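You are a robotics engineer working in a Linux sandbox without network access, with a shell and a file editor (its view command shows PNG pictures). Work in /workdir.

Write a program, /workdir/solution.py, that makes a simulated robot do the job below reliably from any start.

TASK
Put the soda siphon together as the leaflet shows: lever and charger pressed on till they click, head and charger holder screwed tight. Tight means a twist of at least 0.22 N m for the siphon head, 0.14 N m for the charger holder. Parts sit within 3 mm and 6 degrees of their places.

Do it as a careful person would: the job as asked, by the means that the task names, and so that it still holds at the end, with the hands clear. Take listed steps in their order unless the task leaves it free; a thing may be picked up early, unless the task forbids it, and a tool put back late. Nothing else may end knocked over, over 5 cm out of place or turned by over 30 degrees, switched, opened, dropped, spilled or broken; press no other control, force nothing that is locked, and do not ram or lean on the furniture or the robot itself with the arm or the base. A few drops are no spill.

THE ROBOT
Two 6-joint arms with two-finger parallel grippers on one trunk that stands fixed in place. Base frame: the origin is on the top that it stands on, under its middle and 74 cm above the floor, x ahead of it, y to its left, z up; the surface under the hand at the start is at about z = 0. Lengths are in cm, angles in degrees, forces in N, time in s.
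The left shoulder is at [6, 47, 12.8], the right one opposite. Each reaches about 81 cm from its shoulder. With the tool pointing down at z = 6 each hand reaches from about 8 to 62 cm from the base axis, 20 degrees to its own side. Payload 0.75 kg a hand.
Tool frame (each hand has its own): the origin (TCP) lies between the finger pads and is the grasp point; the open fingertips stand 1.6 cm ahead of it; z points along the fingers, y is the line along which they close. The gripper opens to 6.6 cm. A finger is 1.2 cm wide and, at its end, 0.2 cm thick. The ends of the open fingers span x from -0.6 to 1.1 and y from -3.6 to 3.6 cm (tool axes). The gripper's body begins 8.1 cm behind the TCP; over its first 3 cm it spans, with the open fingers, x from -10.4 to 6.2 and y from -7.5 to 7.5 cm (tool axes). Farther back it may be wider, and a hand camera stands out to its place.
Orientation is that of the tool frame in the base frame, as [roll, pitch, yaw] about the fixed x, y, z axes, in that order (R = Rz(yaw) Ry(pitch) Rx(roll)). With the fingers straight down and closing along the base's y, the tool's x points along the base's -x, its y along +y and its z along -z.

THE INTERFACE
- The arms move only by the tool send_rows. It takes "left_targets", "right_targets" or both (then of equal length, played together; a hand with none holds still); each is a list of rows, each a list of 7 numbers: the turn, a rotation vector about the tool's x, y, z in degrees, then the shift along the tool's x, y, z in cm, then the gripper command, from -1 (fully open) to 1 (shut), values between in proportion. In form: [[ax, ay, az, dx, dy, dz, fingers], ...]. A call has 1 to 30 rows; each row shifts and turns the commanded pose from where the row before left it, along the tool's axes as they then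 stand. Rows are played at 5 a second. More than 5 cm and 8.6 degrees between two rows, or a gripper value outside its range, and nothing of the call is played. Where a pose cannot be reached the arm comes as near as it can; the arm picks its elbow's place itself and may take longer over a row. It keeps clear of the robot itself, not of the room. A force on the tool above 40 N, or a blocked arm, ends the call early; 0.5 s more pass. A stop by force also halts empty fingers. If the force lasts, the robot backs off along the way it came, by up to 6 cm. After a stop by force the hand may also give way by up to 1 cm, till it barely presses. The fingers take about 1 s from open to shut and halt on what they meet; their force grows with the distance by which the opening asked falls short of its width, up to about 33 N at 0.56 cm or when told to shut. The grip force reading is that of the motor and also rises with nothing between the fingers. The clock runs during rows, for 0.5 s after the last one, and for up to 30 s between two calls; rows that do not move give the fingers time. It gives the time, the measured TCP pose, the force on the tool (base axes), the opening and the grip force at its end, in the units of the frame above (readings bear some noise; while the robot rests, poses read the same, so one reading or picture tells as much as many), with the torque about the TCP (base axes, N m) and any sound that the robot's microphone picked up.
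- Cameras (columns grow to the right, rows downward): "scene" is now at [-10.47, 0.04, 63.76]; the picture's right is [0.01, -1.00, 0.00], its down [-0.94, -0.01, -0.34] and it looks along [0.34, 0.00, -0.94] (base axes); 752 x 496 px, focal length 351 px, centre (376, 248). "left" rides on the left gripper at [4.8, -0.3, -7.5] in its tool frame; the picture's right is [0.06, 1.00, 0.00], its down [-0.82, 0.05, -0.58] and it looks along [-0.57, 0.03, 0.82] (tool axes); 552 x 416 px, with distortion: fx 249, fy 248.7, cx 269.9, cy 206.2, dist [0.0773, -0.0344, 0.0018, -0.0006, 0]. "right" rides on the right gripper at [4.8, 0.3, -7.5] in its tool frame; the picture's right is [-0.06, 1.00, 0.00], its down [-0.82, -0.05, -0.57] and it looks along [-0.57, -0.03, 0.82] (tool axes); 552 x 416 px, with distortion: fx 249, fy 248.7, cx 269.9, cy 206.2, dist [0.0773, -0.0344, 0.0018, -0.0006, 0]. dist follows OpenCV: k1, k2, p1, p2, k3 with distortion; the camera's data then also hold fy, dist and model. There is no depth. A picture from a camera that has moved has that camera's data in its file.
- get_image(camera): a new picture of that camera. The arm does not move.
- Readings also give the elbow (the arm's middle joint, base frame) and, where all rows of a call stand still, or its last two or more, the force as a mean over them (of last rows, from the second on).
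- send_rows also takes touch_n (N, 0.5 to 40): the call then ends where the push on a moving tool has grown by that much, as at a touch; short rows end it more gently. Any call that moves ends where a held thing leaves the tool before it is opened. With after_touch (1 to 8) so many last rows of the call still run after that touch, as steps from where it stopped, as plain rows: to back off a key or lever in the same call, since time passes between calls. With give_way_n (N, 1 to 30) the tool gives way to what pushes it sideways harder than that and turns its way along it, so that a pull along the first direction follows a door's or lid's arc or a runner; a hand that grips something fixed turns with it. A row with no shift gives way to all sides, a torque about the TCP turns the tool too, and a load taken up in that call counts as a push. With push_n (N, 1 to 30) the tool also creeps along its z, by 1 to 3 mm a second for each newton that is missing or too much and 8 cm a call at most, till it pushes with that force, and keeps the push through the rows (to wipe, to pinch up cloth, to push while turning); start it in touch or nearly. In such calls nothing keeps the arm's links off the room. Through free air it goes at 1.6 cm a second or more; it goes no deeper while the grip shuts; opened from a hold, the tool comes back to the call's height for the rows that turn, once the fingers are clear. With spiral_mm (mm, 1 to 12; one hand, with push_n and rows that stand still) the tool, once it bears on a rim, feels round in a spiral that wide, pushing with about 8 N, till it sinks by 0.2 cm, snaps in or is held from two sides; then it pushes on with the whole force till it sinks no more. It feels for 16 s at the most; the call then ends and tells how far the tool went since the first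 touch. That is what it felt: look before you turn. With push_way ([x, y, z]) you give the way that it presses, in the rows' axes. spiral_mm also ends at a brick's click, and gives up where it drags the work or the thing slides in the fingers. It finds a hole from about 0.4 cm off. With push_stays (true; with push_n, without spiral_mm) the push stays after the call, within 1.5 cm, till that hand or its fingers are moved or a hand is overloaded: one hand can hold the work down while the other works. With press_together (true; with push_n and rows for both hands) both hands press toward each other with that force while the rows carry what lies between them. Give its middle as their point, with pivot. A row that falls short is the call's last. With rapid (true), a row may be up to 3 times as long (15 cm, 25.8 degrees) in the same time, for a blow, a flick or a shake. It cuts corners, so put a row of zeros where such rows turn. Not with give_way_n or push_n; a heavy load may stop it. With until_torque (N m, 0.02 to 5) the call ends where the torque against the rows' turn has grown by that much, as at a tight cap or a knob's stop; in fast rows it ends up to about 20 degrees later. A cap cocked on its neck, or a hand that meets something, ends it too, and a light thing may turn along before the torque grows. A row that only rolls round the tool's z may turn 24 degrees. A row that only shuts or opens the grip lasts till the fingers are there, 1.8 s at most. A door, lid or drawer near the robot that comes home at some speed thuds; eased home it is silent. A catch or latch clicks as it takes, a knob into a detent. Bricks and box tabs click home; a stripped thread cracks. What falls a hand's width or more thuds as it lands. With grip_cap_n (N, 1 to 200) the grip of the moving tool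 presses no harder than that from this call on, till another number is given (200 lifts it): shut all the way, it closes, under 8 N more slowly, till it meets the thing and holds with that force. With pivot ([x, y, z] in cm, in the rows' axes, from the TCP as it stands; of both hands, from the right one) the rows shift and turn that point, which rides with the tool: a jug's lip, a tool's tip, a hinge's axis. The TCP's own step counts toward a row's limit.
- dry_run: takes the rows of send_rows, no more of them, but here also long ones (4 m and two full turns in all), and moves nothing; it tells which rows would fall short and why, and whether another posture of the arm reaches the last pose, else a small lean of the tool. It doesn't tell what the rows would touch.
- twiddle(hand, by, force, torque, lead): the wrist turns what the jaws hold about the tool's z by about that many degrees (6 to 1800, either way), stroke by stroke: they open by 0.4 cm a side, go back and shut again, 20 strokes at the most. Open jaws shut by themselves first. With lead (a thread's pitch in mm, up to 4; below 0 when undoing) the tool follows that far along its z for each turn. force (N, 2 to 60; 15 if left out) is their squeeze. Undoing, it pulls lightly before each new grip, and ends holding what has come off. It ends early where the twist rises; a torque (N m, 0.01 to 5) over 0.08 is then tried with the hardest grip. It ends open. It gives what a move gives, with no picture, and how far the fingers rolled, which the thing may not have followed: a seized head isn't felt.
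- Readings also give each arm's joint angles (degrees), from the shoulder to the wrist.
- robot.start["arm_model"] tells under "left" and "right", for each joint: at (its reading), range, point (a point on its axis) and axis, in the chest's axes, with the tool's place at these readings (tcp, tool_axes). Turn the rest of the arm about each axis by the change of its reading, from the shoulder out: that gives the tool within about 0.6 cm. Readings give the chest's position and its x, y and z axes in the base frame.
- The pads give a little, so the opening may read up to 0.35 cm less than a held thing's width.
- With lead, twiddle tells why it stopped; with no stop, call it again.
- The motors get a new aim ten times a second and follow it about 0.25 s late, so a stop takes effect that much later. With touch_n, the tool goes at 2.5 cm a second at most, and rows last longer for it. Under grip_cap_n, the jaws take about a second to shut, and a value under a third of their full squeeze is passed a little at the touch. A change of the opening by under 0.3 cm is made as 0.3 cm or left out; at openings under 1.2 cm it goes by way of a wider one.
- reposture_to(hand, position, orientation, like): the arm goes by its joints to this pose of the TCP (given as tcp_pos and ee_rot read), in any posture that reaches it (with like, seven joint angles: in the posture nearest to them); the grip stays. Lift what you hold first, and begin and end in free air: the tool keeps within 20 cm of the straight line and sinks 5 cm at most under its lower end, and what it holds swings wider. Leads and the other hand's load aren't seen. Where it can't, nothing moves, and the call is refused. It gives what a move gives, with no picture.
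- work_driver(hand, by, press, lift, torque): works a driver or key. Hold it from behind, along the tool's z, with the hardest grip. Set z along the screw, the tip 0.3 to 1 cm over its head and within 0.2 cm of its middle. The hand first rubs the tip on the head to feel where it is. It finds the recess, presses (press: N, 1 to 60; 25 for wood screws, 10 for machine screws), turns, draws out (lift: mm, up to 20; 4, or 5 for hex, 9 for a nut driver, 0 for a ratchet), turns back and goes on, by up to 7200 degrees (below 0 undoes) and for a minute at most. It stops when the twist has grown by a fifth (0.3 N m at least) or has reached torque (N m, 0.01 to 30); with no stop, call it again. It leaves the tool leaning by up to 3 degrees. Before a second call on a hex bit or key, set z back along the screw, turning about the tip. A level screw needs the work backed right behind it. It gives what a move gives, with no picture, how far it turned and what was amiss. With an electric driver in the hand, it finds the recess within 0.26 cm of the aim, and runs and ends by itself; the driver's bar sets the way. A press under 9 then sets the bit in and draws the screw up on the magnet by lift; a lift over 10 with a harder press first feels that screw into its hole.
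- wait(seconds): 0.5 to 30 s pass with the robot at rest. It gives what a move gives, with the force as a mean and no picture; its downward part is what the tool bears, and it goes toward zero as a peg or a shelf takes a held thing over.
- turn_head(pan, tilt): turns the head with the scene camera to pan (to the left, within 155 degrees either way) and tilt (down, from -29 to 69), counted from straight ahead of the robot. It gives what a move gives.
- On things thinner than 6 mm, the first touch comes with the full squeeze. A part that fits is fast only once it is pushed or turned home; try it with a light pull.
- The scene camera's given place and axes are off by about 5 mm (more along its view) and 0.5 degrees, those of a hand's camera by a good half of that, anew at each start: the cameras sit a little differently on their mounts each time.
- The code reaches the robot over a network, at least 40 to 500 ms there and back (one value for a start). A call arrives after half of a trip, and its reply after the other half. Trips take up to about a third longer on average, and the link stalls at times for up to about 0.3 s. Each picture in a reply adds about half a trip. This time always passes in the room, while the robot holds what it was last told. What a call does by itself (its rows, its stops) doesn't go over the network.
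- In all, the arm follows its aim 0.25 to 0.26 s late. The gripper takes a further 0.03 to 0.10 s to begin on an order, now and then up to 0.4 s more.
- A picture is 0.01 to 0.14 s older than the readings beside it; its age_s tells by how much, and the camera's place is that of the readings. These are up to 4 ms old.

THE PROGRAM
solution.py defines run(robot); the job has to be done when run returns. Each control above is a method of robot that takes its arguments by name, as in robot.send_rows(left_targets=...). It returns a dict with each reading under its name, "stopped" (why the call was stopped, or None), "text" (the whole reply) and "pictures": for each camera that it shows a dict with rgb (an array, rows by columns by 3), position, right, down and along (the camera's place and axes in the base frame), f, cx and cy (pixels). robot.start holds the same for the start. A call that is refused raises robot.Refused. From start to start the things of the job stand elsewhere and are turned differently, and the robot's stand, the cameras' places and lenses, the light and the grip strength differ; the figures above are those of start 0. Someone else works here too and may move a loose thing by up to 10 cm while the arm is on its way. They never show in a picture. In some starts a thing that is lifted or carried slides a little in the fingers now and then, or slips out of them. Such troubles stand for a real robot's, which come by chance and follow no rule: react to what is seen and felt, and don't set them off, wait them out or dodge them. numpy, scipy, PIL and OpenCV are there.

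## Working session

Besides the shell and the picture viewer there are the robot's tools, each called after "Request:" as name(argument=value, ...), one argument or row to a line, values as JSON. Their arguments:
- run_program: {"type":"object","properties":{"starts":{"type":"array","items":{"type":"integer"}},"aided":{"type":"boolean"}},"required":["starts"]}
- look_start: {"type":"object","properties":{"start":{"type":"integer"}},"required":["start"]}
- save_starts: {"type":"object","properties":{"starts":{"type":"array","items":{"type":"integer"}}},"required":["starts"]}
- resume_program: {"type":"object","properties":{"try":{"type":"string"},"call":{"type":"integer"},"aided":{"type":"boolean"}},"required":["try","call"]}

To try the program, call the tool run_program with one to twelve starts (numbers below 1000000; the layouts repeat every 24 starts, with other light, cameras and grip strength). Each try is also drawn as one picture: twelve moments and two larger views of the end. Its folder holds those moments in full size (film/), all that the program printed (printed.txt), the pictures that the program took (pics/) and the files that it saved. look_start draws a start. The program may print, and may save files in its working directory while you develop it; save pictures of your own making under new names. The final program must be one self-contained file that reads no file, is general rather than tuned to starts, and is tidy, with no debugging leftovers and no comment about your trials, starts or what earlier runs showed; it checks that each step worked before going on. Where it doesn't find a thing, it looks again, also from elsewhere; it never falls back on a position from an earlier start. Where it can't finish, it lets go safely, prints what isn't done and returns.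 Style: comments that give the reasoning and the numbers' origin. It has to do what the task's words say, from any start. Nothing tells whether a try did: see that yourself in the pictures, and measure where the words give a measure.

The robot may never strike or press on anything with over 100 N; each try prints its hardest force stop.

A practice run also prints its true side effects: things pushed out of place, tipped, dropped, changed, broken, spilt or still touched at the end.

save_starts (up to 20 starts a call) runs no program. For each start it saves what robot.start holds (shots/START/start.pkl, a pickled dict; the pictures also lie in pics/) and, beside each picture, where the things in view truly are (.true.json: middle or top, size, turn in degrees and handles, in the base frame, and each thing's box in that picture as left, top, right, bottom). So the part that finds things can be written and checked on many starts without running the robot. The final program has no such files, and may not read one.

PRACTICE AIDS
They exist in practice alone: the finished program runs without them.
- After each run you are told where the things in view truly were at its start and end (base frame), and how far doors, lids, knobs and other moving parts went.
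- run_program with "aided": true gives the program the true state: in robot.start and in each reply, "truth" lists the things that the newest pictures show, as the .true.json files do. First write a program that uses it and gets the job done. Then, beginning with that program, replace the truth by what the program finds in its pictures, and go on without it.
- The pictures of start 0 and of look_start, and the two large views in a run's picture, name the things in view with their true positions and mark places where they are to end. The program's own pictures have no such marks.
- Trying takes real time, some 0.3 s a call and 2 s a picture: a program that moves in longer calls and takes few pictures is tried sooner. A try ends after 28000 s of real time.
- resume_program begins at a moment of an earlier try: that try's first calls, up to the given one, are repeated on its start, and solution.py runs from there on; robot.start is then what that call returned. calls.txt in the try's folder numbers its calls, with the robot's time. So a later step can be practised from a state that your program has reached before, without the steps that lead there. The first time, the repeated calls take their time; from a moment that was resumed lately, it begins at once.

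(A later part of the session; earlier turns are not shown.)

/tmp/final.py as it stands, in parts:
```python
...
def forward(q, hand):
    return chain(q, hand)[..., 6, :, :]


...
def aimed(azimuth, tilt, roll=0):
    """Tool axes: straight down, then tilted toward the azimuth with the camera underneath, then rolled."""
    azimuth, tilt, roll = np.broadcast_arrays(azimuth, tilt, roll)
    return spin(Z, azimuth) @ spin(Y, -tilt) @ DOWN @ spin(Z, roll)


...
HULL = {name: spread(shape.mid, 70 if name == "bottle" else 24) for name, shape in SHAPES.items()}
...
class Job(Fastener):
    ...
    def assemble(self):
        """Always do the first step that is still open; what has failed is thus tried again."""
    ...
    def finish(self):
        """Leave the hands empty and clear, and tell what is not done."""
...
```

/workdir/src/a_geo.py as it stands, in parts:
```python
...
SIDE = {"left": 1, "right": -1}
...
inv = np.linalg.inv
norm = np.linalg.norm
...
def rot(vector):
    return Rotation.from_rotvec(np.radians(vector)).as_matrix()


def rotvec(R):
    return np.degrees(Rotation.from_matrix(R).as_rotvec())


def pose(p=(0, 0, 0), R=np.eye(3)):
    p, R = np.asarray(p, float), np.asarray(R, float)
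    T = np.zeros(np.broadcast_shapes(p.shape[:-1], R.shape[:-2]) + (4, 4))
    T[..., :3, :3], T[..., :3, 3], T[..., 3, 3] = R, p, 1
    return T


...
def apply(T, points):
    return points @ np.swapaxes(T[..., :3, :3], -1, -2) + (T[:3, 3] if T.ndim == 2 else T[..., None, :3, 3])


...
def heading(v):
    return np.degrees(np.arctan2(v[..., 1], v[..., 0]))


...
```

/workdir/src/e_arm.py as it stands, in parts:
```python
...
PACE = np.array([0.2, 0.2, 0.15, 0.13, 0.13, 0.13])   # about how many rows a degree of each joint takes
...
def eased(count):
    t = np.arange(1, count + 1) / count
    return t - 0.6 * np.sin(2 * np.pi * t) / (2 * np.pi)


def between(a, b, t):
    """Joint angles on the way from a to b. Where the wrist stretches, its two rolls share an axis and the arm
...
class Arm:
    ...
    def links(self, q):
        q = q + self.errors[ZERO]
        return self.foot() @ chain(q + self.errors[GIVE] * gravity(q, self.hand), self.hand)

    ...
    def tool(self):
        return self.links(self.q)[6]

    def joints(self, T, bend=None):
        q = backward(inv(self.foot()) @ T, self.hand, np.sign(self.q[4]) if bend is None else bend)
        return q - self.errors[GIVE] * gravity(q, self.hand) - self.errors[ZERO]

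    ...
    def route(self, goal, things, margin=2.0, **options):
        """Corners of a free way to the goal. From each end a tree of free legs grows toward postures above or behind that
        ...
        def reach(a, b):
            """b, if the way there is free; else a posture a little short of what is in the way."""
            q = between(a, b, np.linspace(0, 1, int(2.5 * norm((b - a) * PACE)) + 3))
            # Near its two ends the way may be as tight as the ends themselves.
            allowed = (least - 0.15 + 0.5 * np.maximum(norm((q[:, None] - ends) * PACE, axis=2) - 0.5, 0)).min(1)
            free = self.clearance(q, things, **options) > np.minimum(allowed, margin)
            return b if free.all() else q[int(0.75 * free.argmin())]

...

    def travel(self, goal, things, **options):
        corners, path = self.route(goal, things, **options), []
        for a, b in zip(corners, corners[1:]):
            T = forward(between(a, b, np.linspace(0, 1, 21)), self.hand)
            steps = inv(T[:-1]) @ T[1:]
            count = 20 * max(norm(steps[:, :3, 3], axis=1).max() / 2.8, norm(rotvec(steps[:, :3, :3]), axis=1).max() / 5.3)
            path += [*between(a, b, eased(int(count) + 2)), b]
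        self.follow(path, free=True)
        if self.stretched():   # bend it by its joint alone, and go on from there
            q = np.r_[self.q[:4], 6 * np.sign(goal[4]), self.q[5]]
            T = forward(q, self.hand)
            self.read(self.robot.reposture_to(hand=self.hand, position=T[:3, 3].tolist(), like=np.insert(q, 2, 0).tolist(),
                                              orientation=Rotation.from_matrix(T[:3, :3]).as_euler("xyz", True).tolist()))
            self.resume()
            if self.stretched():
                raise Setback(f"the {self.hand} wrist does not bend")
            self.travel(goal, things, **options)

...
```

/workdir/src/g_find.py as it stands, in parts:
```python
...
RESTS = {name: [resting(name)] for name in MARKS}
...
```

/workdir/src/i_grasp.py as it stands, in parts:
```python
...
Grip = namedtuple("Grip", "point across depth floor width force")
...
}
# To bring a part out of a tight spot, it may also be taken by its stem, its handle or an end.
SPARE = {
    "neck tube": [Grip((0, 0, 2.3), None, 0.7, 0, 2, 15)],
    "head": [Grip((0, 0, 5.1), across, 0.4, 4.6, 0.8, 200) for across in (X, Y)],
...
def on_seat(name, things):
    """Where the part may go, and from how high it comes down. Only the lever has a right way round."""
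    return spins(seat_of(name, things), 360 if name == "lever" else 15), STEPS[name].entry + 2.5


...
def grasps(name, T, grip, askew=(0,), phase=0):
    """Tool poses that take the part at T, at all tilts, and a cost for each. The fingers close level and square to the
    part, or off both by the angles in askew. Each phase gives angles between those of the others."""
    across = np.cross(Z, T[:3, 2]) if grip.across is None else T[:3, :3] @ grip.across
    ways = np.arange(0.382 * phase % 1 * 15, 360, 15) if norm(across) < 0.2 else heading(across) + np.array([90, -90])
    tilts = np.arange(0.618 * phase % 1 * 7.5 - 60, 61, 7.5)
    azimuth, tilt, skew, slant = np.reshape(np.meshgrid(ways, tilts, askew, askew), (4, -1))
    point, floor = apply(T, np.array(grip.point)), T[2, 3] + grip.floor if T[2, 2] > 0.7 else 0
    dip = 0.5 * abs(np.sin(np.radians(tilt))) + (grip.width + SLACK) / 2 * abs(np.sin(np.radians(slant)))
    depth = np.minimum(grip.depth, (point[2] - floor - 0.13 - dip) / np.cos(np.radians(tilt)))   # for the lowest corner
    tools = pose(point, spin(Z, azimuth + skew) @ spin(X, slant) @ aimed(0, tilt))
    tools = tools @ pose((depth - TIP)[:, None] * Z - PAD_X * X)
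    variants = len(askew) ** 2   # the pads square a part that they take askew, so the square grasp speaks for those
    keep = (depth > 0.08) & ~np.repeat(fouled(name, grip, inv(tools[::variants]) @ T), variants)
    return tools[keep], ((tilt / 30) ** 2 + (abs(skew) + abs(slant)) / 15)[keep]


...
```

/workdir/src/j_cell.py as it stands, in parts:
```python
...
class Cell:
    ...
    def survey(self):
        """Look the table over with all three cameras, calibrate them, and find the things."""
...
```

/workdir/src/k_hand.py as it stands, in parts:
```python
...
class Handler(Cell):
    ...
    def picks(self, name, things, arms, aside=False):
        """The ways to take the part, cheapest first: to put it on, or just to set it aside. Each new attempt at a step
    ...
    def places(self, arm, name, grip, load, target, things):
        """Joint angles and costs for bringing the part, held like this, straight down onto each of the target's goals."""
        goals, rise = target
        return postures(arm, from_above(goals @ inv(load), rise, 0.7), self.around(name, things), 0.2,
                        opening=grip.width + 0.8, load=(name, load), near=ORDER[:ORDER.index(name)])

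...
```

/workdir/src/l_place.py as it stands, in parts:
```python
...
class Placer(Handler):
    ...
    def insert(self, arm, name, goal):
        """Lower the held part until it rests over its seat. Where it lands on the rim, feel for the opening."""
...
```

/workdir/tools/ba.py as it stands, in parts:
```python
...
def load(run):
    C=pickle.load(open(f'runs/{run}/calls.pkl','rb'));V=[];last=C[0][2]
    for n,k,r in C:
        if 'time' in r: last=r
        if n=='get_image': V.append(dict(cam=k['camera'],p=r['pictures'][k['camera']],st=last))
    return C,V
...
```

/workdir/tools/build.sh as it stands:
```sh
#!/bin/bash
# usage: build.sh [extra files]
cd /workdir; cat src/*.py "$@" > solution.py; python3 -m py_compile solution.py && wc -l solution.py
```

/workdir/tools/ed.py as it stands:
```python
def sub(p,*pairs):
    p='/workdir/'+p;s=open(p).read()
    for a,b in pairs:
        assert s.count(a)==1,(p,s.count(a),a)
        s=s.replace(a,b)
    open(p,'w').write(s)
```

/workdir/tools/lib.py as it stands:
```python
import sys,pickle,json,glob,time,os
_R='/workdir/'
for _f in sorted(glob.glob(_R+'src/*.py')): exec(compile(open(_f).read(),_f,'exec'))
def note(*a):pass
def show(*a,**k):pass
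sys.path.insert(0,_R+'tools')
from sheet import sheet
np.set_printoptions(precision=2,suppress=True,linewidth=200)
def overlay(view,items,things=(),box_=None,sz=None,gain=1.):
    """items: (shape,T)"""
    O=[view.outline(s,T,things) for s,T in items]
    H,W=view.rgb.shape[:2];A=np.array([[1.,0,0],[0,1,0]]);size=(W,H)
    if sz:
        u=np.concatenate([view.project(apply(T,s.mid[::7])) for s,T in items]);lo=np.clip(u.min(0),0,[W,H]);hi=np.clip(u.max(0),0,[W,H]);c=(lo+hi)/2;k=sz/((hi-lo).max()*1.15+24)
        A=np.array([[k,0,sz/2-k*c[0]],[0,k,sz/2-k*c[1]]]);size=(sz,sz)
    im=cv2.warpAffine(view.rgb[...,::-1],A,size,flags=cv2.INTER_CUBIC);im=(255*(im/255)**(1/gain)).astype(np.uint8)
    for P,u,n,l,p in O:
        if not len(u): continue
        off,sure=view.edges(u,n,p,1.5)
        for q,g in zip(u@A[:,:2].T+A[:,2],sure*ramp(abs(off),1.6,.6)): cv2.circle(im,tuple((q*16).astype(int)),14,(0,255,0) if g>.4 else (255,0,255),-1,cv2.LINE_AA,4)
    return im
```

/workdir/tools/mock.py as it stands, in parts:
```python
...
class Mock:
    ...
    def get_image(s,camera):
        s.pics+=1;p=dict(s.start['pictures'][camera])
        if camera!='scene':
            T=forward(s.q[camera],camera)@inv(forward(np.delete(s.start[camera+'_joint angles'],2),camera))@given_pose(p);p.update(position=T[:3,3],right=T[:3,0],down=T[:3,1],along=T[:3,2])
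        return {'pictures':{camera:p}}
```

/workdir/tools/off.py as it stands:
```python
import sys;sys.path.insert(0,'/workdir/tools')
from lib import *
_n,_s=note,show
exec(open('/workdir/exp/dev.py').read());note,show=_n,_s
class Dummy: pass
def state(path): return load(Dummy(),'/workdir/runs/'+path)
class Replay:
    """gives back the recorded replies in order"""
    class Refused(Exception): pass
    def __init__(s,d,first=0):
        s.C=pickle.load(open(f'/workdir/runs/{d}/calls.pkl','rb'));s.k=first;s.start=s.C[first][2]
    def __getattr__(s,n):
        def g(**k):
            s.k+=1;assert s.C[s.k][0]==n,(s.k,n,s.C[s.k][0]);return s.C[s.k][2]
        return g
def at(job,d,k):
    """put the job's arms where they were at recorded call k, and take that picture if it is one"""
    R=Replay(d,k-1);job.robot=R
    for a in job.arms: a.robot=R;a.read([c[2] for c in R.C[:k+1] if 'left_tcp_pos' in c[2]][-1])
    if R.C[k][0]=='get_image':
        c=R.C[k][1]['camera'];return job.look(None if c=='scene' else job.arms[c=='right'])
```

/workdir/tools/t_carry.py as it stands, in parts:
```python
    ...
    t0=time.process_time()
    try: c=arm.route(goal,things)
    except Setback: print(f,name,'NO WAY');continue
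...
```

View /workdir/runs/073_start253/film.png

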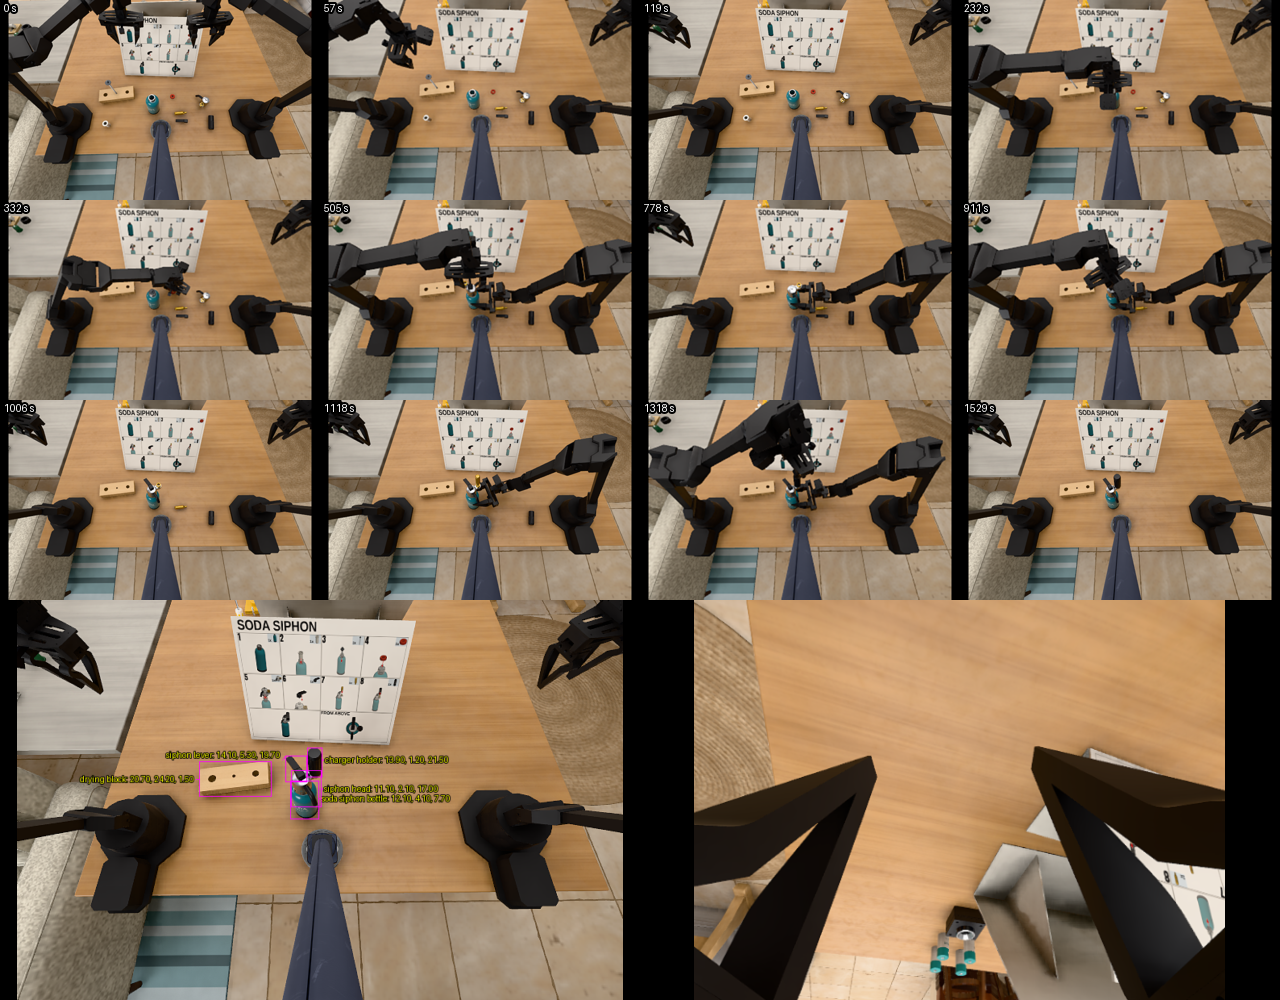

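```bash
cd /workdir && export OMP_NUM_THREADS=1 OPENBLAS_NUM_THREADS=1 && cat > tools/t_carry2.py <<'E'
import sys;sys.path.insert(0,'/workdir/tools')
from off import *
def stats(arm,c,name,ld):
    path=[]
    for a, b in zip(c, c[1:]):
        T = forward(between(a, b, np.linspace(0, 1, 21)), arm.hand);steps = inv(T[:-1]) @ T[1:]
        count = 20 * max(norm(steps[:, :3, 3], axis=1).max() / 2.8, norm(rotvec(steps[:, :3, :3]), axis=1).max() / 5.3)
        path += [*between(a, b, eased(int(count) + 2)), b]
    P=apply(arm.links(np.array(path))[:,6]@ld,HULL[name]);mid=P.mean(1);low=P[...,2].min(1)
    off=norm(mid[:,None,:2]-job.table[::3,:2],axis=2).min(1)
    return np.array([len(path),low.max(),low.mean(),(off>4).mean(),off.max()])
for f,name,hand,q,ld,grip,things,goal in pickle.load(open(f'/workdir/view/carry_072.pkl','rb')):
    if (f[9:12],name) not in (('234','head'),('234','gasket'),('240','neck tube'),('240','lever'),('234','lever'),('241','charger')): continue
    job=state(f);arm=job.arms[hand=='right'];arm.q,arm.load,arm.grasp,arm.width,arm.opening=q,(name,ld),Grip(*grip),grip[4],0
    job.things=things
    print(f,name,hand,'from',arm.tool[:3,3],q,'to',arm.links(goal)[6,:3,3],goal)
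    target=on_seat(name,things)
    starts,costs=job.places(arm,name,arm.grasp,ld,target,things)
    c2=costs+0.03*norm((starts-arm.q)*PACE,axis=1)
    order=np.argsort(c2)[:np.isfinite(costs).sum()]
    for k in order[:5]:
        for seed in range(2):
            arm.random=np.random.default_rng(seed);t0=time.process_time()
            try: print('  ',k,round(c2[k],2),starts[k].round(),stats(arm,arm.route(starts[k],things),name,ld),round(time.process_time()-t0,1),flush=True)
            except Setback: print('   no way')
E
python3 tools/t_carry2.py
```

```text
072_start234/state_6_0.pkl lever left from [-10.71   3.2    3.7 ] [ 114.04   27.17   89.87   -7.48   58.5  -116.72] to [13.34 17.67 24.01] [76.82 -5.33 94.37 -0.14 97.42  0.08]
   0 2.05 [77. -5. 94. -0. 97.  0.] [53.   23.95 17.64  0.47 11.58] 5.8
   0 2.05 [77. -5. 94. -0. 97.  0.] [40.   29.   21.52  0.33  6.94] 1.9
072_start234/state_8_0.pkl head right from [ -1.54 -23.25   4.27] [136.33   0.39 139.81 -45.98  60.41 135.5 ] to [13.09 17.97 21.4 ] [84.72 39.89 41.05 -3.98 62.17  2.04]
   6 2.96 [85. 40. 41. -4. 62.  2.] [39.   23.28 17.87  0.    1.58] 4.8
   6 2.96 [85. 40. 41. -4. 62.  2.] [33.   37.33 23.01  0.    1.79] 1.2
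   5 3.25 [ 88.  42.  37. -16.  66.  22.] [37.   26.93 20.37  0.    1.59] 2.6
   5 3.25 [ 88.  42.  37. -16.  66.  22.] [36.   37.41 24.02  0.    1.77] 3.5
   7 3.31 [ 81.  42.  37.   8.  66. -18.] [43.   22.26 17.78  0.    1.57] 4.9
   7 3.31 [ 81.  42.  37.   8.  66. -18.] [62.   59.69 34.79  0.    1.8 ] 3.7
072_start234/state_9_0.pkl gasket left from [ -5.6  -11.48   3.92] [111.16  53.98  45.4  -30.32  76.42  87.14] to [12.58 17.92 21.67] [ 96.24  -6.56 105.13 -27.91  91.74 112.79]
   0 1.78 [ 96.  -7. 105. -28.  92. 113.] [39.   23.75 11.98  0.31 14.56] 2.9
   0 1.78 [ 96.  -7. 105. -28.  92. 113.] [53.   38.9  23.02  0.6  32.47] 2.2
   23 1.82 [ 97. -12. 110. -30.  85. 101.] [37.   19.75 15.68  0.51 10.52] 6.9
   23 1.82 [ 97. -12. 110. -30.  85. 101.] [39.   30.32 19.48  0.54 14.91] 1.8
   22 1.86 [ 97. -17. 115. -30.  78.  88.] [40.   19.97 12.03  0.45 19.16] 2.7
   22 1.86 [ 97. -17. 115. -30.  78.  88.] [40.   31.15 19.93  0.55 14.91] 1.8
   1 1.87 [ 94.  -2. 100. -25.  98. 124.] [45.   20.47 10.18  0.27 11.62] 3.3
   1 1.87 [ 94.  -2. 100. -25.  98. 124.] [53.   39.1  23.15  0.55 32.47] 2.4
   18 1.87 [ 78. -31. 126.  -2.  54.   4.] [86.   73.22 44.92  0.38 28.71] 14.2
   18 1.87 [ 78. -31. 126.  -2.  54.   4.] [52.   39.4  23.3   0.54 32.47] 4.4
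072_start240/state_11_0.pkl neck tube left from [-3.03 17.47  7.56] [120.8    1.81 121.38 -23.14  64.81 117.78] to [22.94 -9.33 23.52] [72.99 35.62 38.13  1.78 83.55 -1.71]
   8 4.98 [73. 36. 38.  2. 84. -2.] [35.   37.52 24.98  0.    1.58] 1.2
   8 4.98 [73. 36. 38.  2. 84. -2.] [30.   31.3  21.57  0.    1.51] 1.7
   9 5.07 [75. 37. 36. -5. 85. 15.] [32.   32.72 22.72  0.    1.51] 1.1
   9 5.07 [75. 37. 36. -5. 85. 15.] [29.   26.68 18.8   0.    1.67] 1.4
   7 5.27 [ 71.  37.  35.   8.  86. -18.] [36.   34.57 23.92  0.    1.79] 1.3
   7 5.27 [ 71.  37.  35.   8.  86. -18.] [37.   36.81 23.    0.    1.54] 3.0
   10 5.58 [ 77.  40.  29. -11.  91.  30.] [34.   35.99 22.92  0.    1.77] 3.4
   10 5.58 [ 77.  40.  29. -11.  91.  30.] [28.   26.98 18.58  0.    1.52] 2.3
072_start240/state_6_0.pkl lever right from [-7.96 -5.38  3.7 ] [ 111.24   21.24  100.08   -8.57   55.47 -129.08] to [23.24 -9.09 24.04] [ 66.14  17.55  64.98  -2.17 106.58   1.51]
   0 2.24 [ 66.  18.  65.  -2. 107.   2.] [46.   35.87 24.47  0.37  8.99] 2.8
   0 2.24 [ 66.  18.  65.  -2. 107.   2.] [70.   47.19 28.44  0.51 30.71] 1.0
072_start241/state_4_0.pkl charger left from [22.88 19.67  3.91] [  47.61   12.78  114.88   16.73   69.91 -136.69] to [19.66  4.08 25.1 ] [ 96.15  17.98  85.04 -67.67  95.64 -72.6 ]
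   18 1.81 [ 96.  18.  85. -68.  96. -73.] [36.   31.53 20.06  0.    1.8 ] 2.9
   18 1.81 [ 96.  18.  85. -68.  96. -73.] [36.   31.53 20.06  0.    1.8 ] 2.8
   17 1.99 [ 96.   9.  98. -71.  81. -74.] [35.   31.53 19.87  0.    1.8 ] 2.9
   17 1.99 [ 96.   9.  98. -71.  81. -74.] [35.   31.53 19.87  0.    1.8 ] 2.9
   16 2.09 [ 95.  -0. 110. -76.  65. -77.] [35.   31.53 19.82  0.    1.62] 3.1
   16 2.09 [ 95.  -0. 110. -76.  65. -77.] [32.   32.72 19.89  0.    1.74] 3.5
   19 2.09 [ 94.  28.  69. -65. 110. -72.] [36.   27.44 18.93  0.    1.78] 4.2
   19 2.09 [ 94.  28.  69. -65. 110. -72.] [31.   29.95 20.35  0.    1.7 ] 1.2
   15 2.14 [ 90.  -8. 119. -80.  47. -81.] [35.   28.45 17.76  0.    1.85] 2.7
   15 2.14 [ 90.  -8. 119. -80.  47. -81.] [35.   28.45 17.76  0.    1.85] 2.6
```

```bash
cd /workdir && export OMP_NUM_THREADS=1 OPENBLAS_NUM_THREADS=1 && python3 - <<'E'
import sys; sys.path.insert(0,'tools')
from ed import sub
sub('src/e_arm.py',
("""    def travel(self, goal, things, **options):
        corners, path = self.route(goal, things, **options), []
""","""    def detour(self, corners):
        \"\"\"How far the tool strays, on this way, from the box that its two ends span.\"\"\"
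        q = np.concatenate([between(a, b, np.linspace(0, 1, 12)) for a, b in zip(corners, corners[1:])])
        points = forward(q, self.hand)[:, :3, 3]
        return norm(points - np.clip(points, *np.sort(points[[0, -1]], axis=0)), axis=1).max()

    def close_route(self, goal, things, **options):
        \"\"\"A free way that keeps a load low and over the table: what falls from a wide swing may roll out of reach. The
        search is random, so a few more tries mostly give one.\"\"\"
        corners = self.route(goal, things, **options)
        for enough in (7, 9, 12, 15, 20) * bool(self.load):
            if self.detour(corners) > enough:
                corners = min(corners, self.route(goal, things, **options), key=self.detour)
        return corners

    def travel(self, goal, things, **options):
        corners, path = self.close_route(goal, things, **options), []
"""))
E
sed -i 's/c=arm.route(goal,things)/c=arm.close_route(goal,things)/' tools/t_carry.py; python3 tools/t_carry.py 072,062 v | awk '$0 !~ /^start/ || $0 ~ /start234|start240|start241 ch|start224 ch|start232 ch/'
```

```text
start232 charger    3 [24.   28.86 18.12 21.58  0.    1.46  0.    4.86]
start234 dip tube   3 [15.   22.19 16.21 18.19  0.    1.03  0.    0.19]
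start234 neck tube  3 [15.   19.91 14.11 17.91  0.    1.54  0.    0.11]
start234 lever      6 [48.   22.38 17.61 22.27  0.15  5.82  0.    5.49]
start234 head       3 [28.   20.66 14.95 19.16  0.    1.58  0.   27.06]
start234 gasket     4 [34.   19.75 11.75 19.75  0.35  8.44  0.   17.07]
start240 neck tube  3 [31.   21.94 17.3  17.97  0.    1.66  0.    3.06]
start240 lever      5 [61.   28.07 20.83 22.3   0.28  9.48  0.   14.  ]
start240 head       3 [17.   19.47 15.74 19.2   0.    1.82  0.    0.67]
start240 gasket     3 [17.   21.98 15.05 19.98  0.    1.6   0.    0.15]
start241 charger    4 [36.   31.53 20.06 21.53  0.    1.8   0.    8.53]
start224 charger    3 [32.   28.74 20.66 21.58  0.    1.72  0.    1.9 ]
rows maxlow meanlow endlow offshare offmax baseshare time
mean [23.06 21.58 15.44 19.89  0.01  1.81  0.    1.17]
[[19.   20.79 14.97 19.29  0.    1.65  0.    0.24]
 [27.75 23.23 16.42 21.15  0.    1.78  0.    0.54]
 [37.3  25.85 18.54 22.27  0.    1.86  0.    1.92]
 [61.   33.71 22.73 26.86  0.35  9.48  0.33 27.06]]
rows above 25: 0.13636363636363635  off rows 0.014189988175009854  base rows 0.0043358297201418995 mean height by row 15.866540483362366
```

```bash
cd /workdir && export OMP_NUM_THREADS=1 OPENBLAS_NUM_THREADS=1 && ls -d runs/*_start{9,33,129,201,225}; grep -n "RESTS\b" src/*.py | head; grep -n "^RESTS" -A22 src/g_find.py; grep -n "def as_it_lies" -B2 -A14 src/g_find.py;  grep -n "def fallen" -A8 src/g_find.py; grep -n "def pivots" -A6 src/*.py; grep -n '"neck tube": Shape' -A4 src/b_shape.py
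```

```text
runs/011_start9
runs/012_start9
runs/036_start33
runs/037_start33
runs/042_start129
runs/049_start201
runs/053_start201
runs/054_start201
runs/055_start201
runs/056_start201
runs/057_start201
runs/062_start225
runs/069_start225
runs/070_start225
src/g_find.py:37:RESTS = {name: [resting(name)] for name in MARKS}
src/g_find.py:38:RESTS["dip tube"] = [pose(0.6 * Z), resting("dip tube", 85.8)]
src/g_find.py:39:RESTS["neck tube"] += [resting("neck tube", 85.3), resting("neck tube", 180)]
src/g_find.py:40:RESTS["head"] += [resting("head", *way) for way in ((53, -30), (97, 77), (97, -162), (137, -151), (139, 83), (155, -68))]
src/g_find.py:41:RESTS["charger"] = [resting("charger", 90)]
src/g_find.py:42:RESTS["holder"] = [resting("holder", 90), resting("holder"), resting("holder", 180)]
src/g_find.py:50:    return bool(abs(T[2, 2] - RESTS[name][0][2, 2]) > 0.1)
src/g_find.py:136:    for k, rest in enumerate(RESTS[name]):
src/h_calib.py:106:                        drop = RESTS[name][0][2, 3] - things[name][2, 3]
src/j_cell.py:174:        for T in search("bottle", RESTS["bottle"][0], views, loose)[:2]:
37:RESTS = {name: [resting(name)] for name in MARKS}
38:RESTS["dip tube"] = [pose(0.6 * Z), resting("dip tube", 85.8)]
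39:RESTS["neck tube"] += [resting("neck tube", 85.3), resting("neck tube", 180)]
40:RESTS["head"] += [resting("head", *way) for way in ((53, -30), (97, 77), (97, -162), (137, -151), (139, 83), (155, -68))]
41:RESTS["charger"] = [resting("charger", 90)]
42:RESTS["holder"] = [resting("holder", 90), resting("holder"), resting("holder", 180)]
43-
44-
45-def as_it_lies(name, T):
46-    return resting(name, angle_between(T[2, :3], Z), heading(-T[2, :3]))
47-
48-
49-def fallen(name, T):
50-    return bool(abs(T[2, 2] - RESTS[name][0][2, 2]) > 0.1)
51-
52-
53-def pivots(name, T):
54-    """Whether the part is round and stands on an end, so that its turn on the table is all one."""
55-    return name in ROUND and abs(T[2, 2]) > 0.9
56-
57-
58-GRID = np.mgrid[-30:46:0.6, -54:54:0.6, 0:1].transpose(1, 2, 3, 0)[:, :, 0]
59-
60-
61-def agreement(views, paint, height):
62-    """A map of the table: the mean amount of this paint at this height, over the views that see the spot."""
63-    points, total, count = GRID.reshape(-1, 3) + height * Z, 0, 0.3
64-    for view in views:
43-
44-
45:def as_it_lies(name, T):
46-    return resting(name, angle_between(T[2, :3], Z), heading(-T[2, :3]))
47-
48-
49-def fallen(name, T):
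50-    return bool(abs(T[2, 2] - RESTS[name][0][2, 2]) > 0.1)
51-
52-
53-def pivots(name, T):
54-    """Whether the part is round and stands on an end, so that its turn on the table is all one."""
55-    return name in ROUND and abs(T[2, 2]) > 0.9
56-
57-
58-GRID = np.mgrid[-30:46:0.6, -54:54:0.6, 0:1].transpose(1, 2, 3, 0)[:, :, 0]
59-
49:def fallen(name, T):
50-    return bool(abs(T[2, 2] - RESTS[name][0][2, 2]) > 0.1)
51-
52-
53-def pivots(name, T):
54-    """Whether the part is round and stands on an end, so that its turn on the table is all one."""
55-    return name in ROUND and abs(T[2, 2]) > 0.9
56-
57-
src/g_find.py:53:def pivots(name, T):
src/g_find.py-54-    """Whether the part is round and stands on an end, so that its turn on the table is all one."""
src/g_find.py-55-    return name in ROUND and abs(T[2, 2]) > 0.9
src/g_find.py-56-
src/g_find.py-57-
src/g_find.py-58-GRID = np.mgrid[-30:46:0.6, -54:54:0.6, 0:1].transpose(1, 2, 3, 0)[:, :, 0]
src/g_find.py-59-
118:    "neck tube": Shape(lathe([(0.73, 0), (1, 0), (1, 4.66), (1.39, 4.66), (1.39, 4.8), (0.73, 4.8), (0.73, 0)],
119-                             "pale pale pale white white any")),
120-    "dip tube": Shape(lathe([(0, 0), (0.39, 0), (0.39, 13), (0.65, 13.75), (1.37, 13.75), (1.37, 13.95), (0.48, 13.95),
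121-                             (0.48, 15.3), (0, 15.3)], "pale pale grey grey grey grey grey grey"), grain=0.4),
122-    "gasket": Shape(lathe([(0.56, 0), (1.34, 0), (1.34, 0.8), (0.56, 0.8), (0.56, 0)], "red")),
```

```bash
cd /workdir && export OMP_NUM_THREADS=1 OPENBLAS_NUM_THREADS=1 && python3 - <<'E'
import sys; sys.path.insert(0,'tools')
from ed import sub
sub('src/i_grasp.py',
("""# To bring a part out of a tight spot, it may also be taken by its stem, its handle or an end.""",
"""# To bring a part out of a tight spot, it may also be taken by its stem, its handle, an end or both ends."""),
("""    "neck tube": [Grip((0, 0, 2.3), None, 0.7, 0, 2, 15)],""",
"""    "neck tube": [Grip((0, 0, 2.3), None, 0.7, 0, 2, 15), Grip((0, 0, 2.4), Z, 0.8, 0, 4.8, 15)],"""),
("""    keep = (depth > 0.08) & ~np.repeat(""","""    keep = (depth > 0.08) & (abs(across[2]) < 0.9) & ~np.repeat("""))
E
cat > tools/t_base.py <<'E'
import sys;sys.path.insert(0,'/workdir/tools')
from off import *
job=state('062_start225/state_11_0.pkl');job.sounds=[]
job.things['bottle']=pose((7,-8.3,0))
print({k:T[:3,3] for k,T in job.things.items()})
for a in job.arms:
    a.q=a.joints(pose((27, 44 * SIDE[a.hand], 29), aimed(-20 * SIDE[a.hand], 0)), 1)
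name=sys.argv[1];rest=RESTS[name][int(sys.argv[2])];mid=apply(rest,HULL[name]).mean(0)*(1,1,0)
axis=heading(rest[:3,2])
for r in (11.0,11.4,12,13,14.5):
  row=[]
  for az in (0,25,47,70,90,115,135):
    for off in (90,):
        spot=np.array([6+r*np.cos(np.radians(az)),-47+r*np.sin(np.radians(az)),0])
        T=pose(spot,rot((az+off-axis)*Z))@pose(-mid)@rest
        job.things[name]=T
        p=job.picks(name,job.things,job.arms,aside=True)
        row.append(f"{az}: "+(f"{len(p):3d} {p[0].cost:4.1f} w{p[0].grip.width}" if p else "   -        "))
  print(r,' | '.join(row),flush=True)
E
python3 tools/t_base.py "neck tube" 1
```

```text
{'leaflet': array([-8.81,  6.95,  0.  ]), 'bottle': array([ 7. , -8.3,  0. ]), 'block': array([ -0.08, -21.25,   0.02]), 'dip tube': array([ -0.06, -21.27,   0.55]), 'head': array([ 6.21, 23.09, -0.03]), 'holder': array([12.36,  2.74,  1.32]), 'charger': array([-0.01, 13.8 ,  0.9 ]), 'lever': array([-4.13, 29.5 , -0.01]), 'neck tube': array([-13.14, -20.57,   0.02]), 'gasket': array([  8.48, -22.26,   0.02])}
11.0 0:    -         | 25:    -         | 47:   1  6.4 w4.8 | 70:   1  6.4 w4.8 | 90:    -         | 115:    -         | 135:    -        
11.4 0:   4  4.3 w4.8 | 25:   4  4.2 w4.8 | 47:   4  4.2 w4.8 | 70:   4  4.2 w4.8 | 90:   4  4.2 w4.8 | 115:   1  7.1 w4.8 | 135:    -        
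12 0:  14  2.5 w4.8 | 25:  15  2.4 w4.8 | 47:  16  2.4 w4.8 | 70:  14  2.4 w4.8 | 90:  11  2.4 w4.8 | 115:   4  3.8 w4.8 | 135:   5  5.8 w4.8
13 0:  43  2.0 w4.8 | 25:  45  2.0 w4.8 | 47:  45  2.0 w4.8 | 70:  45  2.0 w4.8 | 90:  26  2.2 w4.8 | 115:   9  3.0 w4.8 | 135:  19  3.4 w4.8
14.5 0: 179  1.9 w4.8 | 25: 179  1.9 w4.8 | 47: 169  1.9 w4.8 | 70: 140  1.9 w4.8 | 90:  59  3.0 w2 | 115:  16  3.6 w2.8 | 135:  55  2.9 w4.8
```

```bash
cd /workdir && sed -n 69,104p src/j_cell.py; cat exp/m18.py; cat > exp/m19.py <<'E'


def main(robot):
    start = dict(robot.start)
    start["pictures"] = {c: robot.get_image(camera=c)["pictures"][c] for c in ("left", "right", "scene")}
    robot.start = start
    job = Job(robot)
    job.survey()
    job.steps_left = lambda: iter([] if "neck tube" in job.fitted else [(job.place, "neck tube")])
    globals()["save"] = lambda *a: None
    job.assemble()
    job.finish()
E
tools/build.sh exp/dev.py exp/m19.py
```

```text
    def tour(self, arm):
        side, views, arm.opening = SIDE[arm.hand], [], OPEN
        for x, y, z, azimuth, tilt, roll in SURVEY:
            q = arm.joints(pose((x, side * y, z), aimed(side * azimuth, tilt, side * roll)), 1)
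            if in_range(q) and arm.clearance(q[None], self.things, floor=TALLEST)[0] > 2:
                arm.travel(q, self.things, floor=TALLEST)
                views.append(self.look(arm))
        self.park(arm, floor=TALLEST)
        return views

    def survey(self):
        """Look the table over with all three cameras, calibrate them, and find the things."""
        self.robot.turn_head(pan=0, tilt=69)
        scene = self.look()
        scene.wood = self.wood["scene"] = np.median(scene.table_colours(), 0)
        self.things["leaflet"] = find_leaflet(scene)
        self.park(self.arms[1], floor=TALLEST)
        views = []
        for arm in self.arms:
            own = self.tour(arm)
            self.wood[arm.hand] = np.median(np.concatenate([view.table_colours() for view in own]), 0)
            for view in own:
                view.wood = self.wood[arm.hand]
            arm.mount = true_mount(own)
            views += own
        views.append(self.look())
        calibration = Calibration(self.arms, views)
        for name in MARKS:
            self.relocate(name, views)
        calibration.ground(self.things)
        self.head_error = calibration.head
        self.things["leaflet"] = find_leaflet(views[-1])
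        for name in MARKS:
            if not (name in self.things and self.sighted(name, views) or self.relocate(name, views)):
                self.missing[name] = self.things.pop(name, None)
        self.table = table_under(self.things)


def main(robot):
    job = load(robot, STATE)
    take = Job.take
    def only_bottle(self, name, plan):
        if name != "bottle":
            raise ValueError("enough")
        return take(self, name, plan)
    Job.take = only_bottle
    try:
        job.assemble()
    except ValueError:
        pass
2518 solution.py
```

Request:
resume_program(
  try="073_start249",
  call=157,
)

```text
start 249: the program ran to its end; ended at 742 s after 67 calls; force stops 0; side effects: siphon neck on the floor; picture: runs/075_start249/film.png
truly, at the start (base frame, cm): soda siphon bottle middle [19.2, 24.2, 7.7], turned 2.0 degrees; neck tube middle [-13.3, -20.4, 2.4], turned 72.0 degrees; dip tube middle [-0.2, -21.1, 8.2], turned 88.0 degrees; gasket middle [8.4, -22.1, 0.4], turned -16.0 degrees; siphon head middle [8.3, 23.3, 2.8], turned 58.0 degrees; siphon lever middle [-2.6, 31.2, 0.9], turned -48.0 degrees; soda charger middle [1.7, 11.4, 0.9], turned 127.0 degrees; charger holder middle [11.4, -0.5, 1.4], turned 75.0 degrees
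truly, at the end (base frame, cm): soda siphon bottle middle [7.0, -8.3, 7.7], turned -29.0 degrees; dip tube middle [-0.2, -21.1, 8.2], turned 88.0 degrees; gasket middle [8.4, -22.1, 0.4], turned -16.0 degrees; siphon head middle [8.3, 23.3, 2.8], turned 58.0 degrees; siphon lever middle [-2.6, 31.2, 0.9], turned -48.0 degrees; soda charger middle [1.7, 11.4, 0.9], turned 127.0 degrees; charger holder middle [11.4, -0.5, 1.4], turned 75.0 degrees
Setback: no grasp brings the neck tube to the bottle
Setback: no grasp brings the neck tube to the bottle
Setback: no grasp brings the neck tube to the bottle
Setback: no grasp brings the neck tube to the bottle
Setback: no grasp brings the neck tube to the bottle
Setback: no grasp brings the neck tube to the bottle
Setback: no grasp brings the neck tube to the bottle
Not done: place the neck tube
```

```bash
cd /workdir && cut -c1-200 runs/075_start249/log.txt | tail -40
```

```text
      [ 8.4 13.2] 66.6 31.8 
      [ 13.2 -13.2] 53.5 35.3 
      [ 9.6 -9.6] 53.4 32.8 
      [-2.4 18. ] 67.7 35.4 
      [  8.4 -14.4] 55.1 36.1 
      [ 13.2 -18. ] 55.8 37.7 
      [ 13.2 -13.2] 53.8 35.1 
      [ 9.6 -9.6] 53.5 33.3 
      [13.2 10.8] 65.1 23.4 
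      [  8.4 -14.4] 54.9 36.6 
      [ 13.2 -18. ] 55.5 36.2 
      [ 8.4 13.2] 66.1 31.7 
      [-2.4 19.2] 69.3 36.5
 66 SETBACK no grasp brings the neck tube to the bottle
 67    review bottle 0.68
 67    review block 0.91
 67    review dip tube 0.73
 67    review head 0.73
 67    review holder 0.83
 67    review charger 0.71
 67    review lever 0.82
 67    review gasket 0.73
 67 STEP place neck tube 530.00
 67 outlook 
      [ 7.19 -8.52] 53.5 32.1 
      [13.2 10.8] 65.1 25.4 
      [ 8.4 13.2] 65.9 32.6 
      [ 13.2 -13.2] 53.9 35.8 
      [ 9.6 -9.6] 53.9 32.9 
      [-2.4 18. ] 71.5 37.1 
      [  8.4 -14.4] 54.3 35.5 
      [ 13.2 -18. ] 55.9 37.0 
      [ 13.2 -13.2] 54.3 35.0 
      [ 9.6 -9.6] 53.7 33.5 
      [13.2 10.8] 65.3 22.4 
      [  8.4 -14.4] 55.0 36.2 
      [ 13.2 -18. ] 55.0 38.4 
      [ 8.4 13.2] 66.0 33.4 
      [-2.4 19.2] 71.5 36.4
 67 SETBACK no grasp brings the neck tube to the bottle
```

View /workdir/runs/075_start249/film.png

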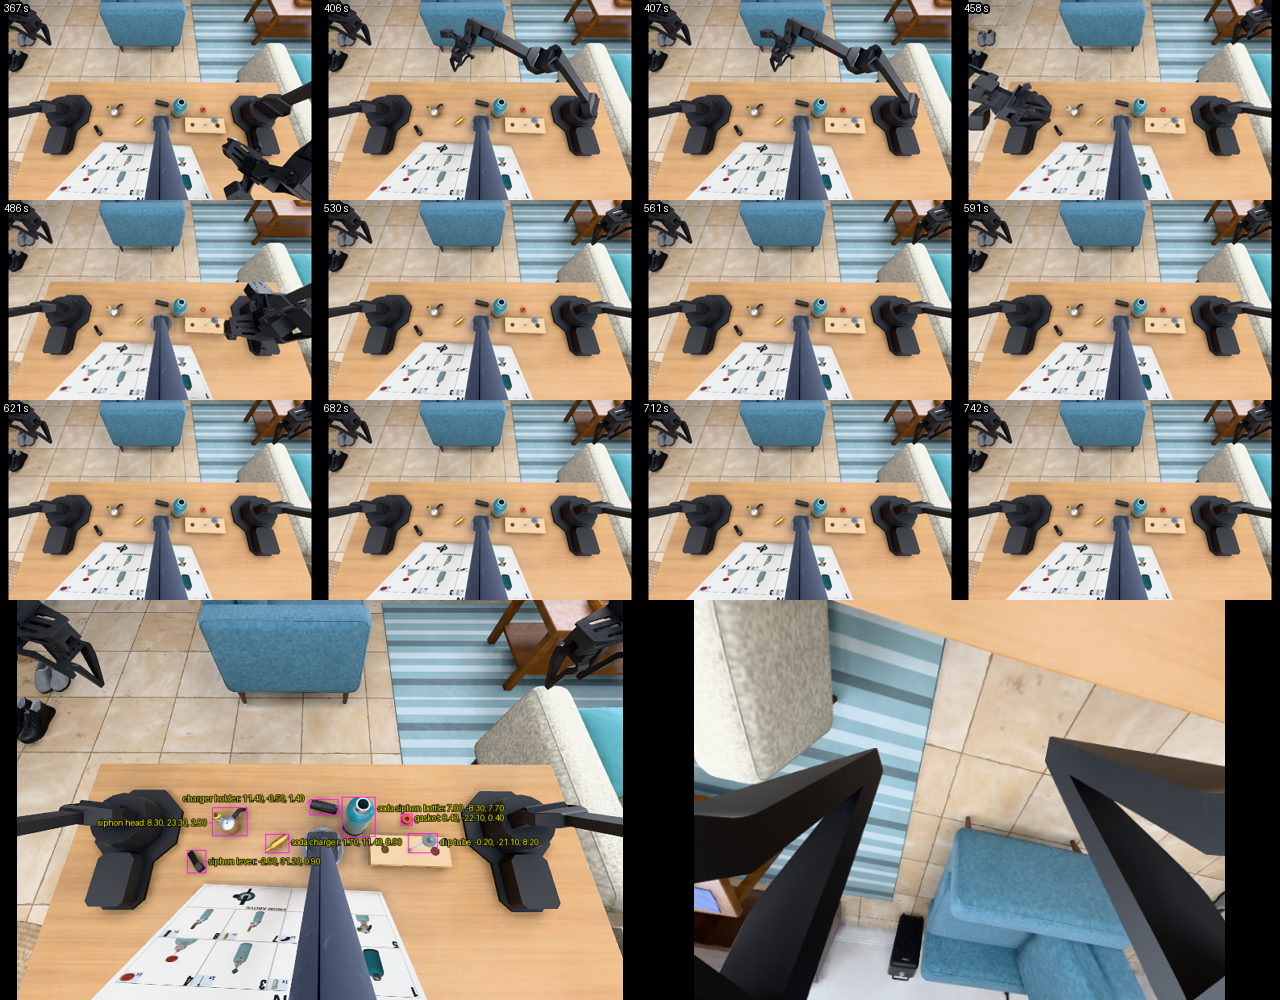

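```bash
cd /workdir && grep -v "^      \[" runs/075_start249/log.txt | cut -c1-200 | head -50; sed -n 105,251p src/j_cell.py
```

```text
 33 mount 0.93 [-0.27  0.28  0.81 -0.    0.    0.22]
 58 mount 0.96 [ 0.25  0.3  -0.32 -0.   -0.   -0.23]
 59 find bottle 0.73 [ 7.2  -8.47  0.03] [ 0. -0.  1.]
 59 find block 0.84 [ -0.04 -21.22  -0.07] [ 0. -0.  1.]
 59 find dip tube 0.74 [ -0.03 -21.23   0.45] [-0.  0.  1.]
 59 find head 0.83 [ 6.25 23.07 -0.02] [ 0. -0.  1.]
 59 find holder 0.79 [12.44  2.78  1.43] [-0.25 -0.97 -0.  ]
 59 find charger 0.89 [ 0.05 13.77  0.92] [ 0.6 -0.8  0. ]
 59 find lever 0.76 [-4.06 29.48 -0.  ] [ 0. -0.  1.]
 59 find neck tube 0.21 [ 25.57 -30.97   0.81] [-0.05 -1.    0.08]
 59 find gasket 0.90 [  8.54 -22.21  -0.01] [-0.  0.  1.]
 59 sighted bottle 0.76 [-0.   -0.04  0.02  0.    0.01  0.  ]
 59 sighted block 0.89 [-0.01 -0.06  0.03  0.   -0.   -0.03]
 59 sighted dip tube 0.76 [-0.01 -0.06  0.05 -0.   -0.    0.  ]
 59 sighted head 0.84 [-0.02  0.05 -0.01  0.    0.   -0.03]
 59 sighted holder 0.80 [-0.03 -0.02 -0.07  0.   -0.   -0.04]
 59 sighted charger 0.88 [-0.03  0.03 -0.01 -0.   -0.   -0.08]
 59 sighted lever 0.77 [-0.02  0.06 -0.01  0.    0.    0.  ]
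 59 find neck tube 0.21 [ 25.58 -31.06   0.81] [-0.05 -1.    0.08]
 59 sighted gasket 0.91 [-0.01 -0.07 -0.   -0.    0.   -0.  ]
 60    review bottle 0.68
 60    review block 0.91
 60    review dip tube 0.73
 60    review head 0.72
 60    review holder 0.83
 60    review charger 0.70
 60    review lever 0.82
 60    review gasket 0.72
 61 find neck tube 0.42 [ 6.85 24.16  4.79] [ 0.  0. -1.]
 61 STEP place neck tube 530.00
 61 outlook 
 61 SETBACK no grasp brings the neck tube to the bottle
 62    review bottle 0.68
 62    review block 0.92
 62    review dip tube 0.73
 62    review head 0.71
 62    review holder 0.83
 62    review charger 0.71
 62    review lever 0.82
 62    review gasket 0.72
 62 STEP place neck tube 530.00
 62 outlook 
 62 SETBACK no grasp brings the neck tube to the bottle
 63    review bottle 0.68
 63    review block 0.92
 63    review dip tube 0.72
 63    review head 0.73
 63    review holder 0.83
 63    review charger 0.71
 63    review lever 0.82

    def mark(self, name):
        """The part by which a thing is recognised: the bottle's neck is hidden by whatever has been put on it."""
        return (["bottle"] + self.fitted)[:5][-1] if name == "bottle" else name

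    def update(self, name, T):
        """Take note of a part's pose. The bottle and the parts on it move as one."""
        siphon = ["bottle"] + self.fitted
        if name in siphon and name in self.things:
            old = self.things[name]
            step = pose(T[:3, 3] * (1, 1, 0), rot(gap(old, T)[5] * Z)) @ pose(-old[:3, 3] * (1, 1, 0))
            self.things.update({part: step @ self.things[part] for part in siphon})
        self.things[name] = T
        for part in self.fitted:
            self.things.setdefault(part, seat_of(part, self.things))

    def sighted(self, name, views, shift=0.4):
        """Whether the thing is seen about where it is thought to be; if so, its pose is made more exact."""
        part = self.mark(name)
        T, share = on_table(part, self.things[part], views, self.things, shift)
        note("sighted", part, share, gap(self.things[part], T))
        show(views[-1], part, T, list(without(self.things, part).items()), len(views) < 5)
        if share > SURE:
            self.update(part, T)
        return share > SURE

    def confirm(self, name, views, shift=0.4):
        if not self.sighted(name, views, shift):
            self.missing[name] = self.things[name]
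            raise Setback(f"the {name} is not where it was")

    def seated(self, name, last, views):
        """Whether the part, last known at that pose, is seen to rest on its seat; if so, it counts as put on."""
        step, seat = STEPS[name], seat_of(name, self.things)
        seat = pose(seat[:3, 3], rot(heading(last[:3, 0]) * Z)) if name == "head" else seat
        T, share = fit(SHAPES[name], pose(0.6 * step.rest * (name != "neck tube") * Z) @ seat, nearest(name, seat, views),
                       (0.12, 0.12, 0.25, 2, 2, 0.01 if name in ROUND else 5), list(without(self.things, name).items()))
        off, least = gap(seat, T), SURE
        if name == "neck tube":   # the bottle's bare mouth looks much like its flange, so it has to fit better than that
            least = max(least, on_table("mouth", self.things["bottle"], views, {}, 0.2)[1] + 0.1)
        note("seated", name, share, off)
        show(views[-1], name, T, list(without(self.things, name).items()))
        if share > least and off[2] < step.most and norm(off[3:5]) < 10:
            self.things[name] = nudge(seat, off * (0, 0, 1, 0, 0, 1))
            self.fitted.append(name)
        return name in self.fitted

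    def lose(self, name):
        self.fitted.remove(name)
        self.missing[name] = self.things[name]

    def relocate(self, name, views):
        """Search the whole of these views for a thing on the table. Look-alikes reach a share of 0.3."""
        T, share = find(name, views, self.things)
        note("find", name, share, T is not None and T[:3, 3], T is not None and T[:3, 2])
        if share > 0.4:
            self.update(name, T)
        return share > 0.4

    def turned(self, head, views):
        """The head's pose at the turn that fits best. Its dome is round and fits at any, so all have to be tried."""
        others = without(self.things, *list(STEPS)[3:])
        fits = [on_table("head", head @ turn(yaw * Z), views, others, 0.2) for yaw in range(0, 360, 15)]
        note("turned", np.array([share for T, share in fits]))
        return fits[np.argmax([share + 0.05 * (k == 0) for k, (_, share) in enumerate(fits)])][0]

    def retrace(self, views):
        """Search these views for the bottle's flank. Half of that mirrors the table, so half the share will do."""
        loose, old = without(self.things, "bottle", *self.fitted, *self.missing), self.things.get("bottle", pose())
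        for T in search("bottle", RESTS["bottle"][0], views, loose)[:2]:
            T, share = on_table("flank", T, views, loose, 0.8)
            note("retrace", share, gap(old, T)[:3])
            if share > SURE / 2:
                self.update("bottle", nudge(old, gap(old, T) * (1, 1, 0, 0, 0, 0)))
                self.arranged &= norm(gap(old, T)[:2]) < 1
                if "head" in self.fitted:
                    self.update("head", self.turned(self.things["head"], views))
                return True
        return False

    def by_seat(self, name):
        """Whether this missing part is the next to go on, and was last known close to its seat."""
        last, due = self.missing[name], [name] == list(STEPS)[len(self.fitted):][:1]
        return due and last is not None and "bottle" in self.things and norm((last - self.things["bottle"])[:2, 3]) < 7

    def recognise(self, name, views):
        """Whether the missing thing is somewhere in these views."""
        top = self.mark(name)
        if top != name:
            if not self.retrace(views):
                return False
            if not self.sighted(name, views) and top not in self.fast and len(self.missing) == 1:
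                self.lose(top)   # the bottle is there, but not what was put on it last
            return True
        if self.by_seat(name) and self.retrace(views):   # it may be on its seat after all, and the bottle have shifted
            last = pose(seat_of(name, self.things)[:3, 3] + 0.5 * Z, rot(heading(self.missing[name][:3, 0]) * Z))
            if self.seated(name, self.turned(last, views) if name == "head" else last, views):
                return True
        return self.relocate(name, views)

    def look_round(self, spot):
        """Views of this spot from three sides."""
        arm = min(self.free_arms(), key=lambda arm: norm(spot - shoulder(arm.hand)))
        views, arm.opening = [], OPEN
        azimuth, tilt, far = np.mgrid[0:360:20, 0:41:20, 23:33:9].reshape(3, -1)
        tools = pose(spot, aimed(azimuth, tilt)) @ pose(2.5 * X - far[:, None] * Z)
        starts, costs = postures(arm, tools[:, None], self.things, 2, floor=TALLEST)
        for third in np.split(np.arange(len(tools)), 3):
            k = third[(costs + tilt / 20 + far / 10)[third].argmin()]
            if costs[k] < np.inf:
                arm.travel(starts[k], self.things, floor=TALLEST)
                views.append(self.look(arm))
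        self.park(arm, floor=TALLEST)
        return views

    def seek(self, name):
        """Look for a thing: first round its last place, then over the whole table."""
        last, views = self.missing[name], []
        for everywhere in (False, True):
            if everywhere or not self.free_arms():
                self.let_go()
            if everywhere:
                views += [view for arm in self.free_arms() for view in self.tour(arm)]
            elif last is not None:
                views += self.look_round(last[:3, 3] * (1, 1, 0) + 8 * Z * (name == "bottle" or self.by_seat(name)))
            views.append(self.look())
            if self.recognise(name, views):
                del self.missing[name]
                self.arranged &= name != "bottle"
                return
        raise Setback(f"the {name} is nowhere to be seen")

    def review(self):
        """See from the head's camera whether all things are still in their places, and look for those that are not."""
        view = self.look()
        for name in without(self.things, "leaflet", *self.fitted, *["bottle"] * bool(self.steadying)):
            part = self.mark(name)
            T, others = self.things[part], list(without(self.things, part).items())
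            if view.outline(SHAPES[part], T, others)[3].sum() > 35:
                share = fit(SHAPES[part], T, [view], (0.25, 0.25, 0.1, 0.01, 0.01, 2), others)[1]
                note("   review", part, share)
                if share < 0.4 * SURE:
                    self.missing[name] = self.things[name]
        for name in MARKS:
            if name in self.missing:
                self.seek(name)
```

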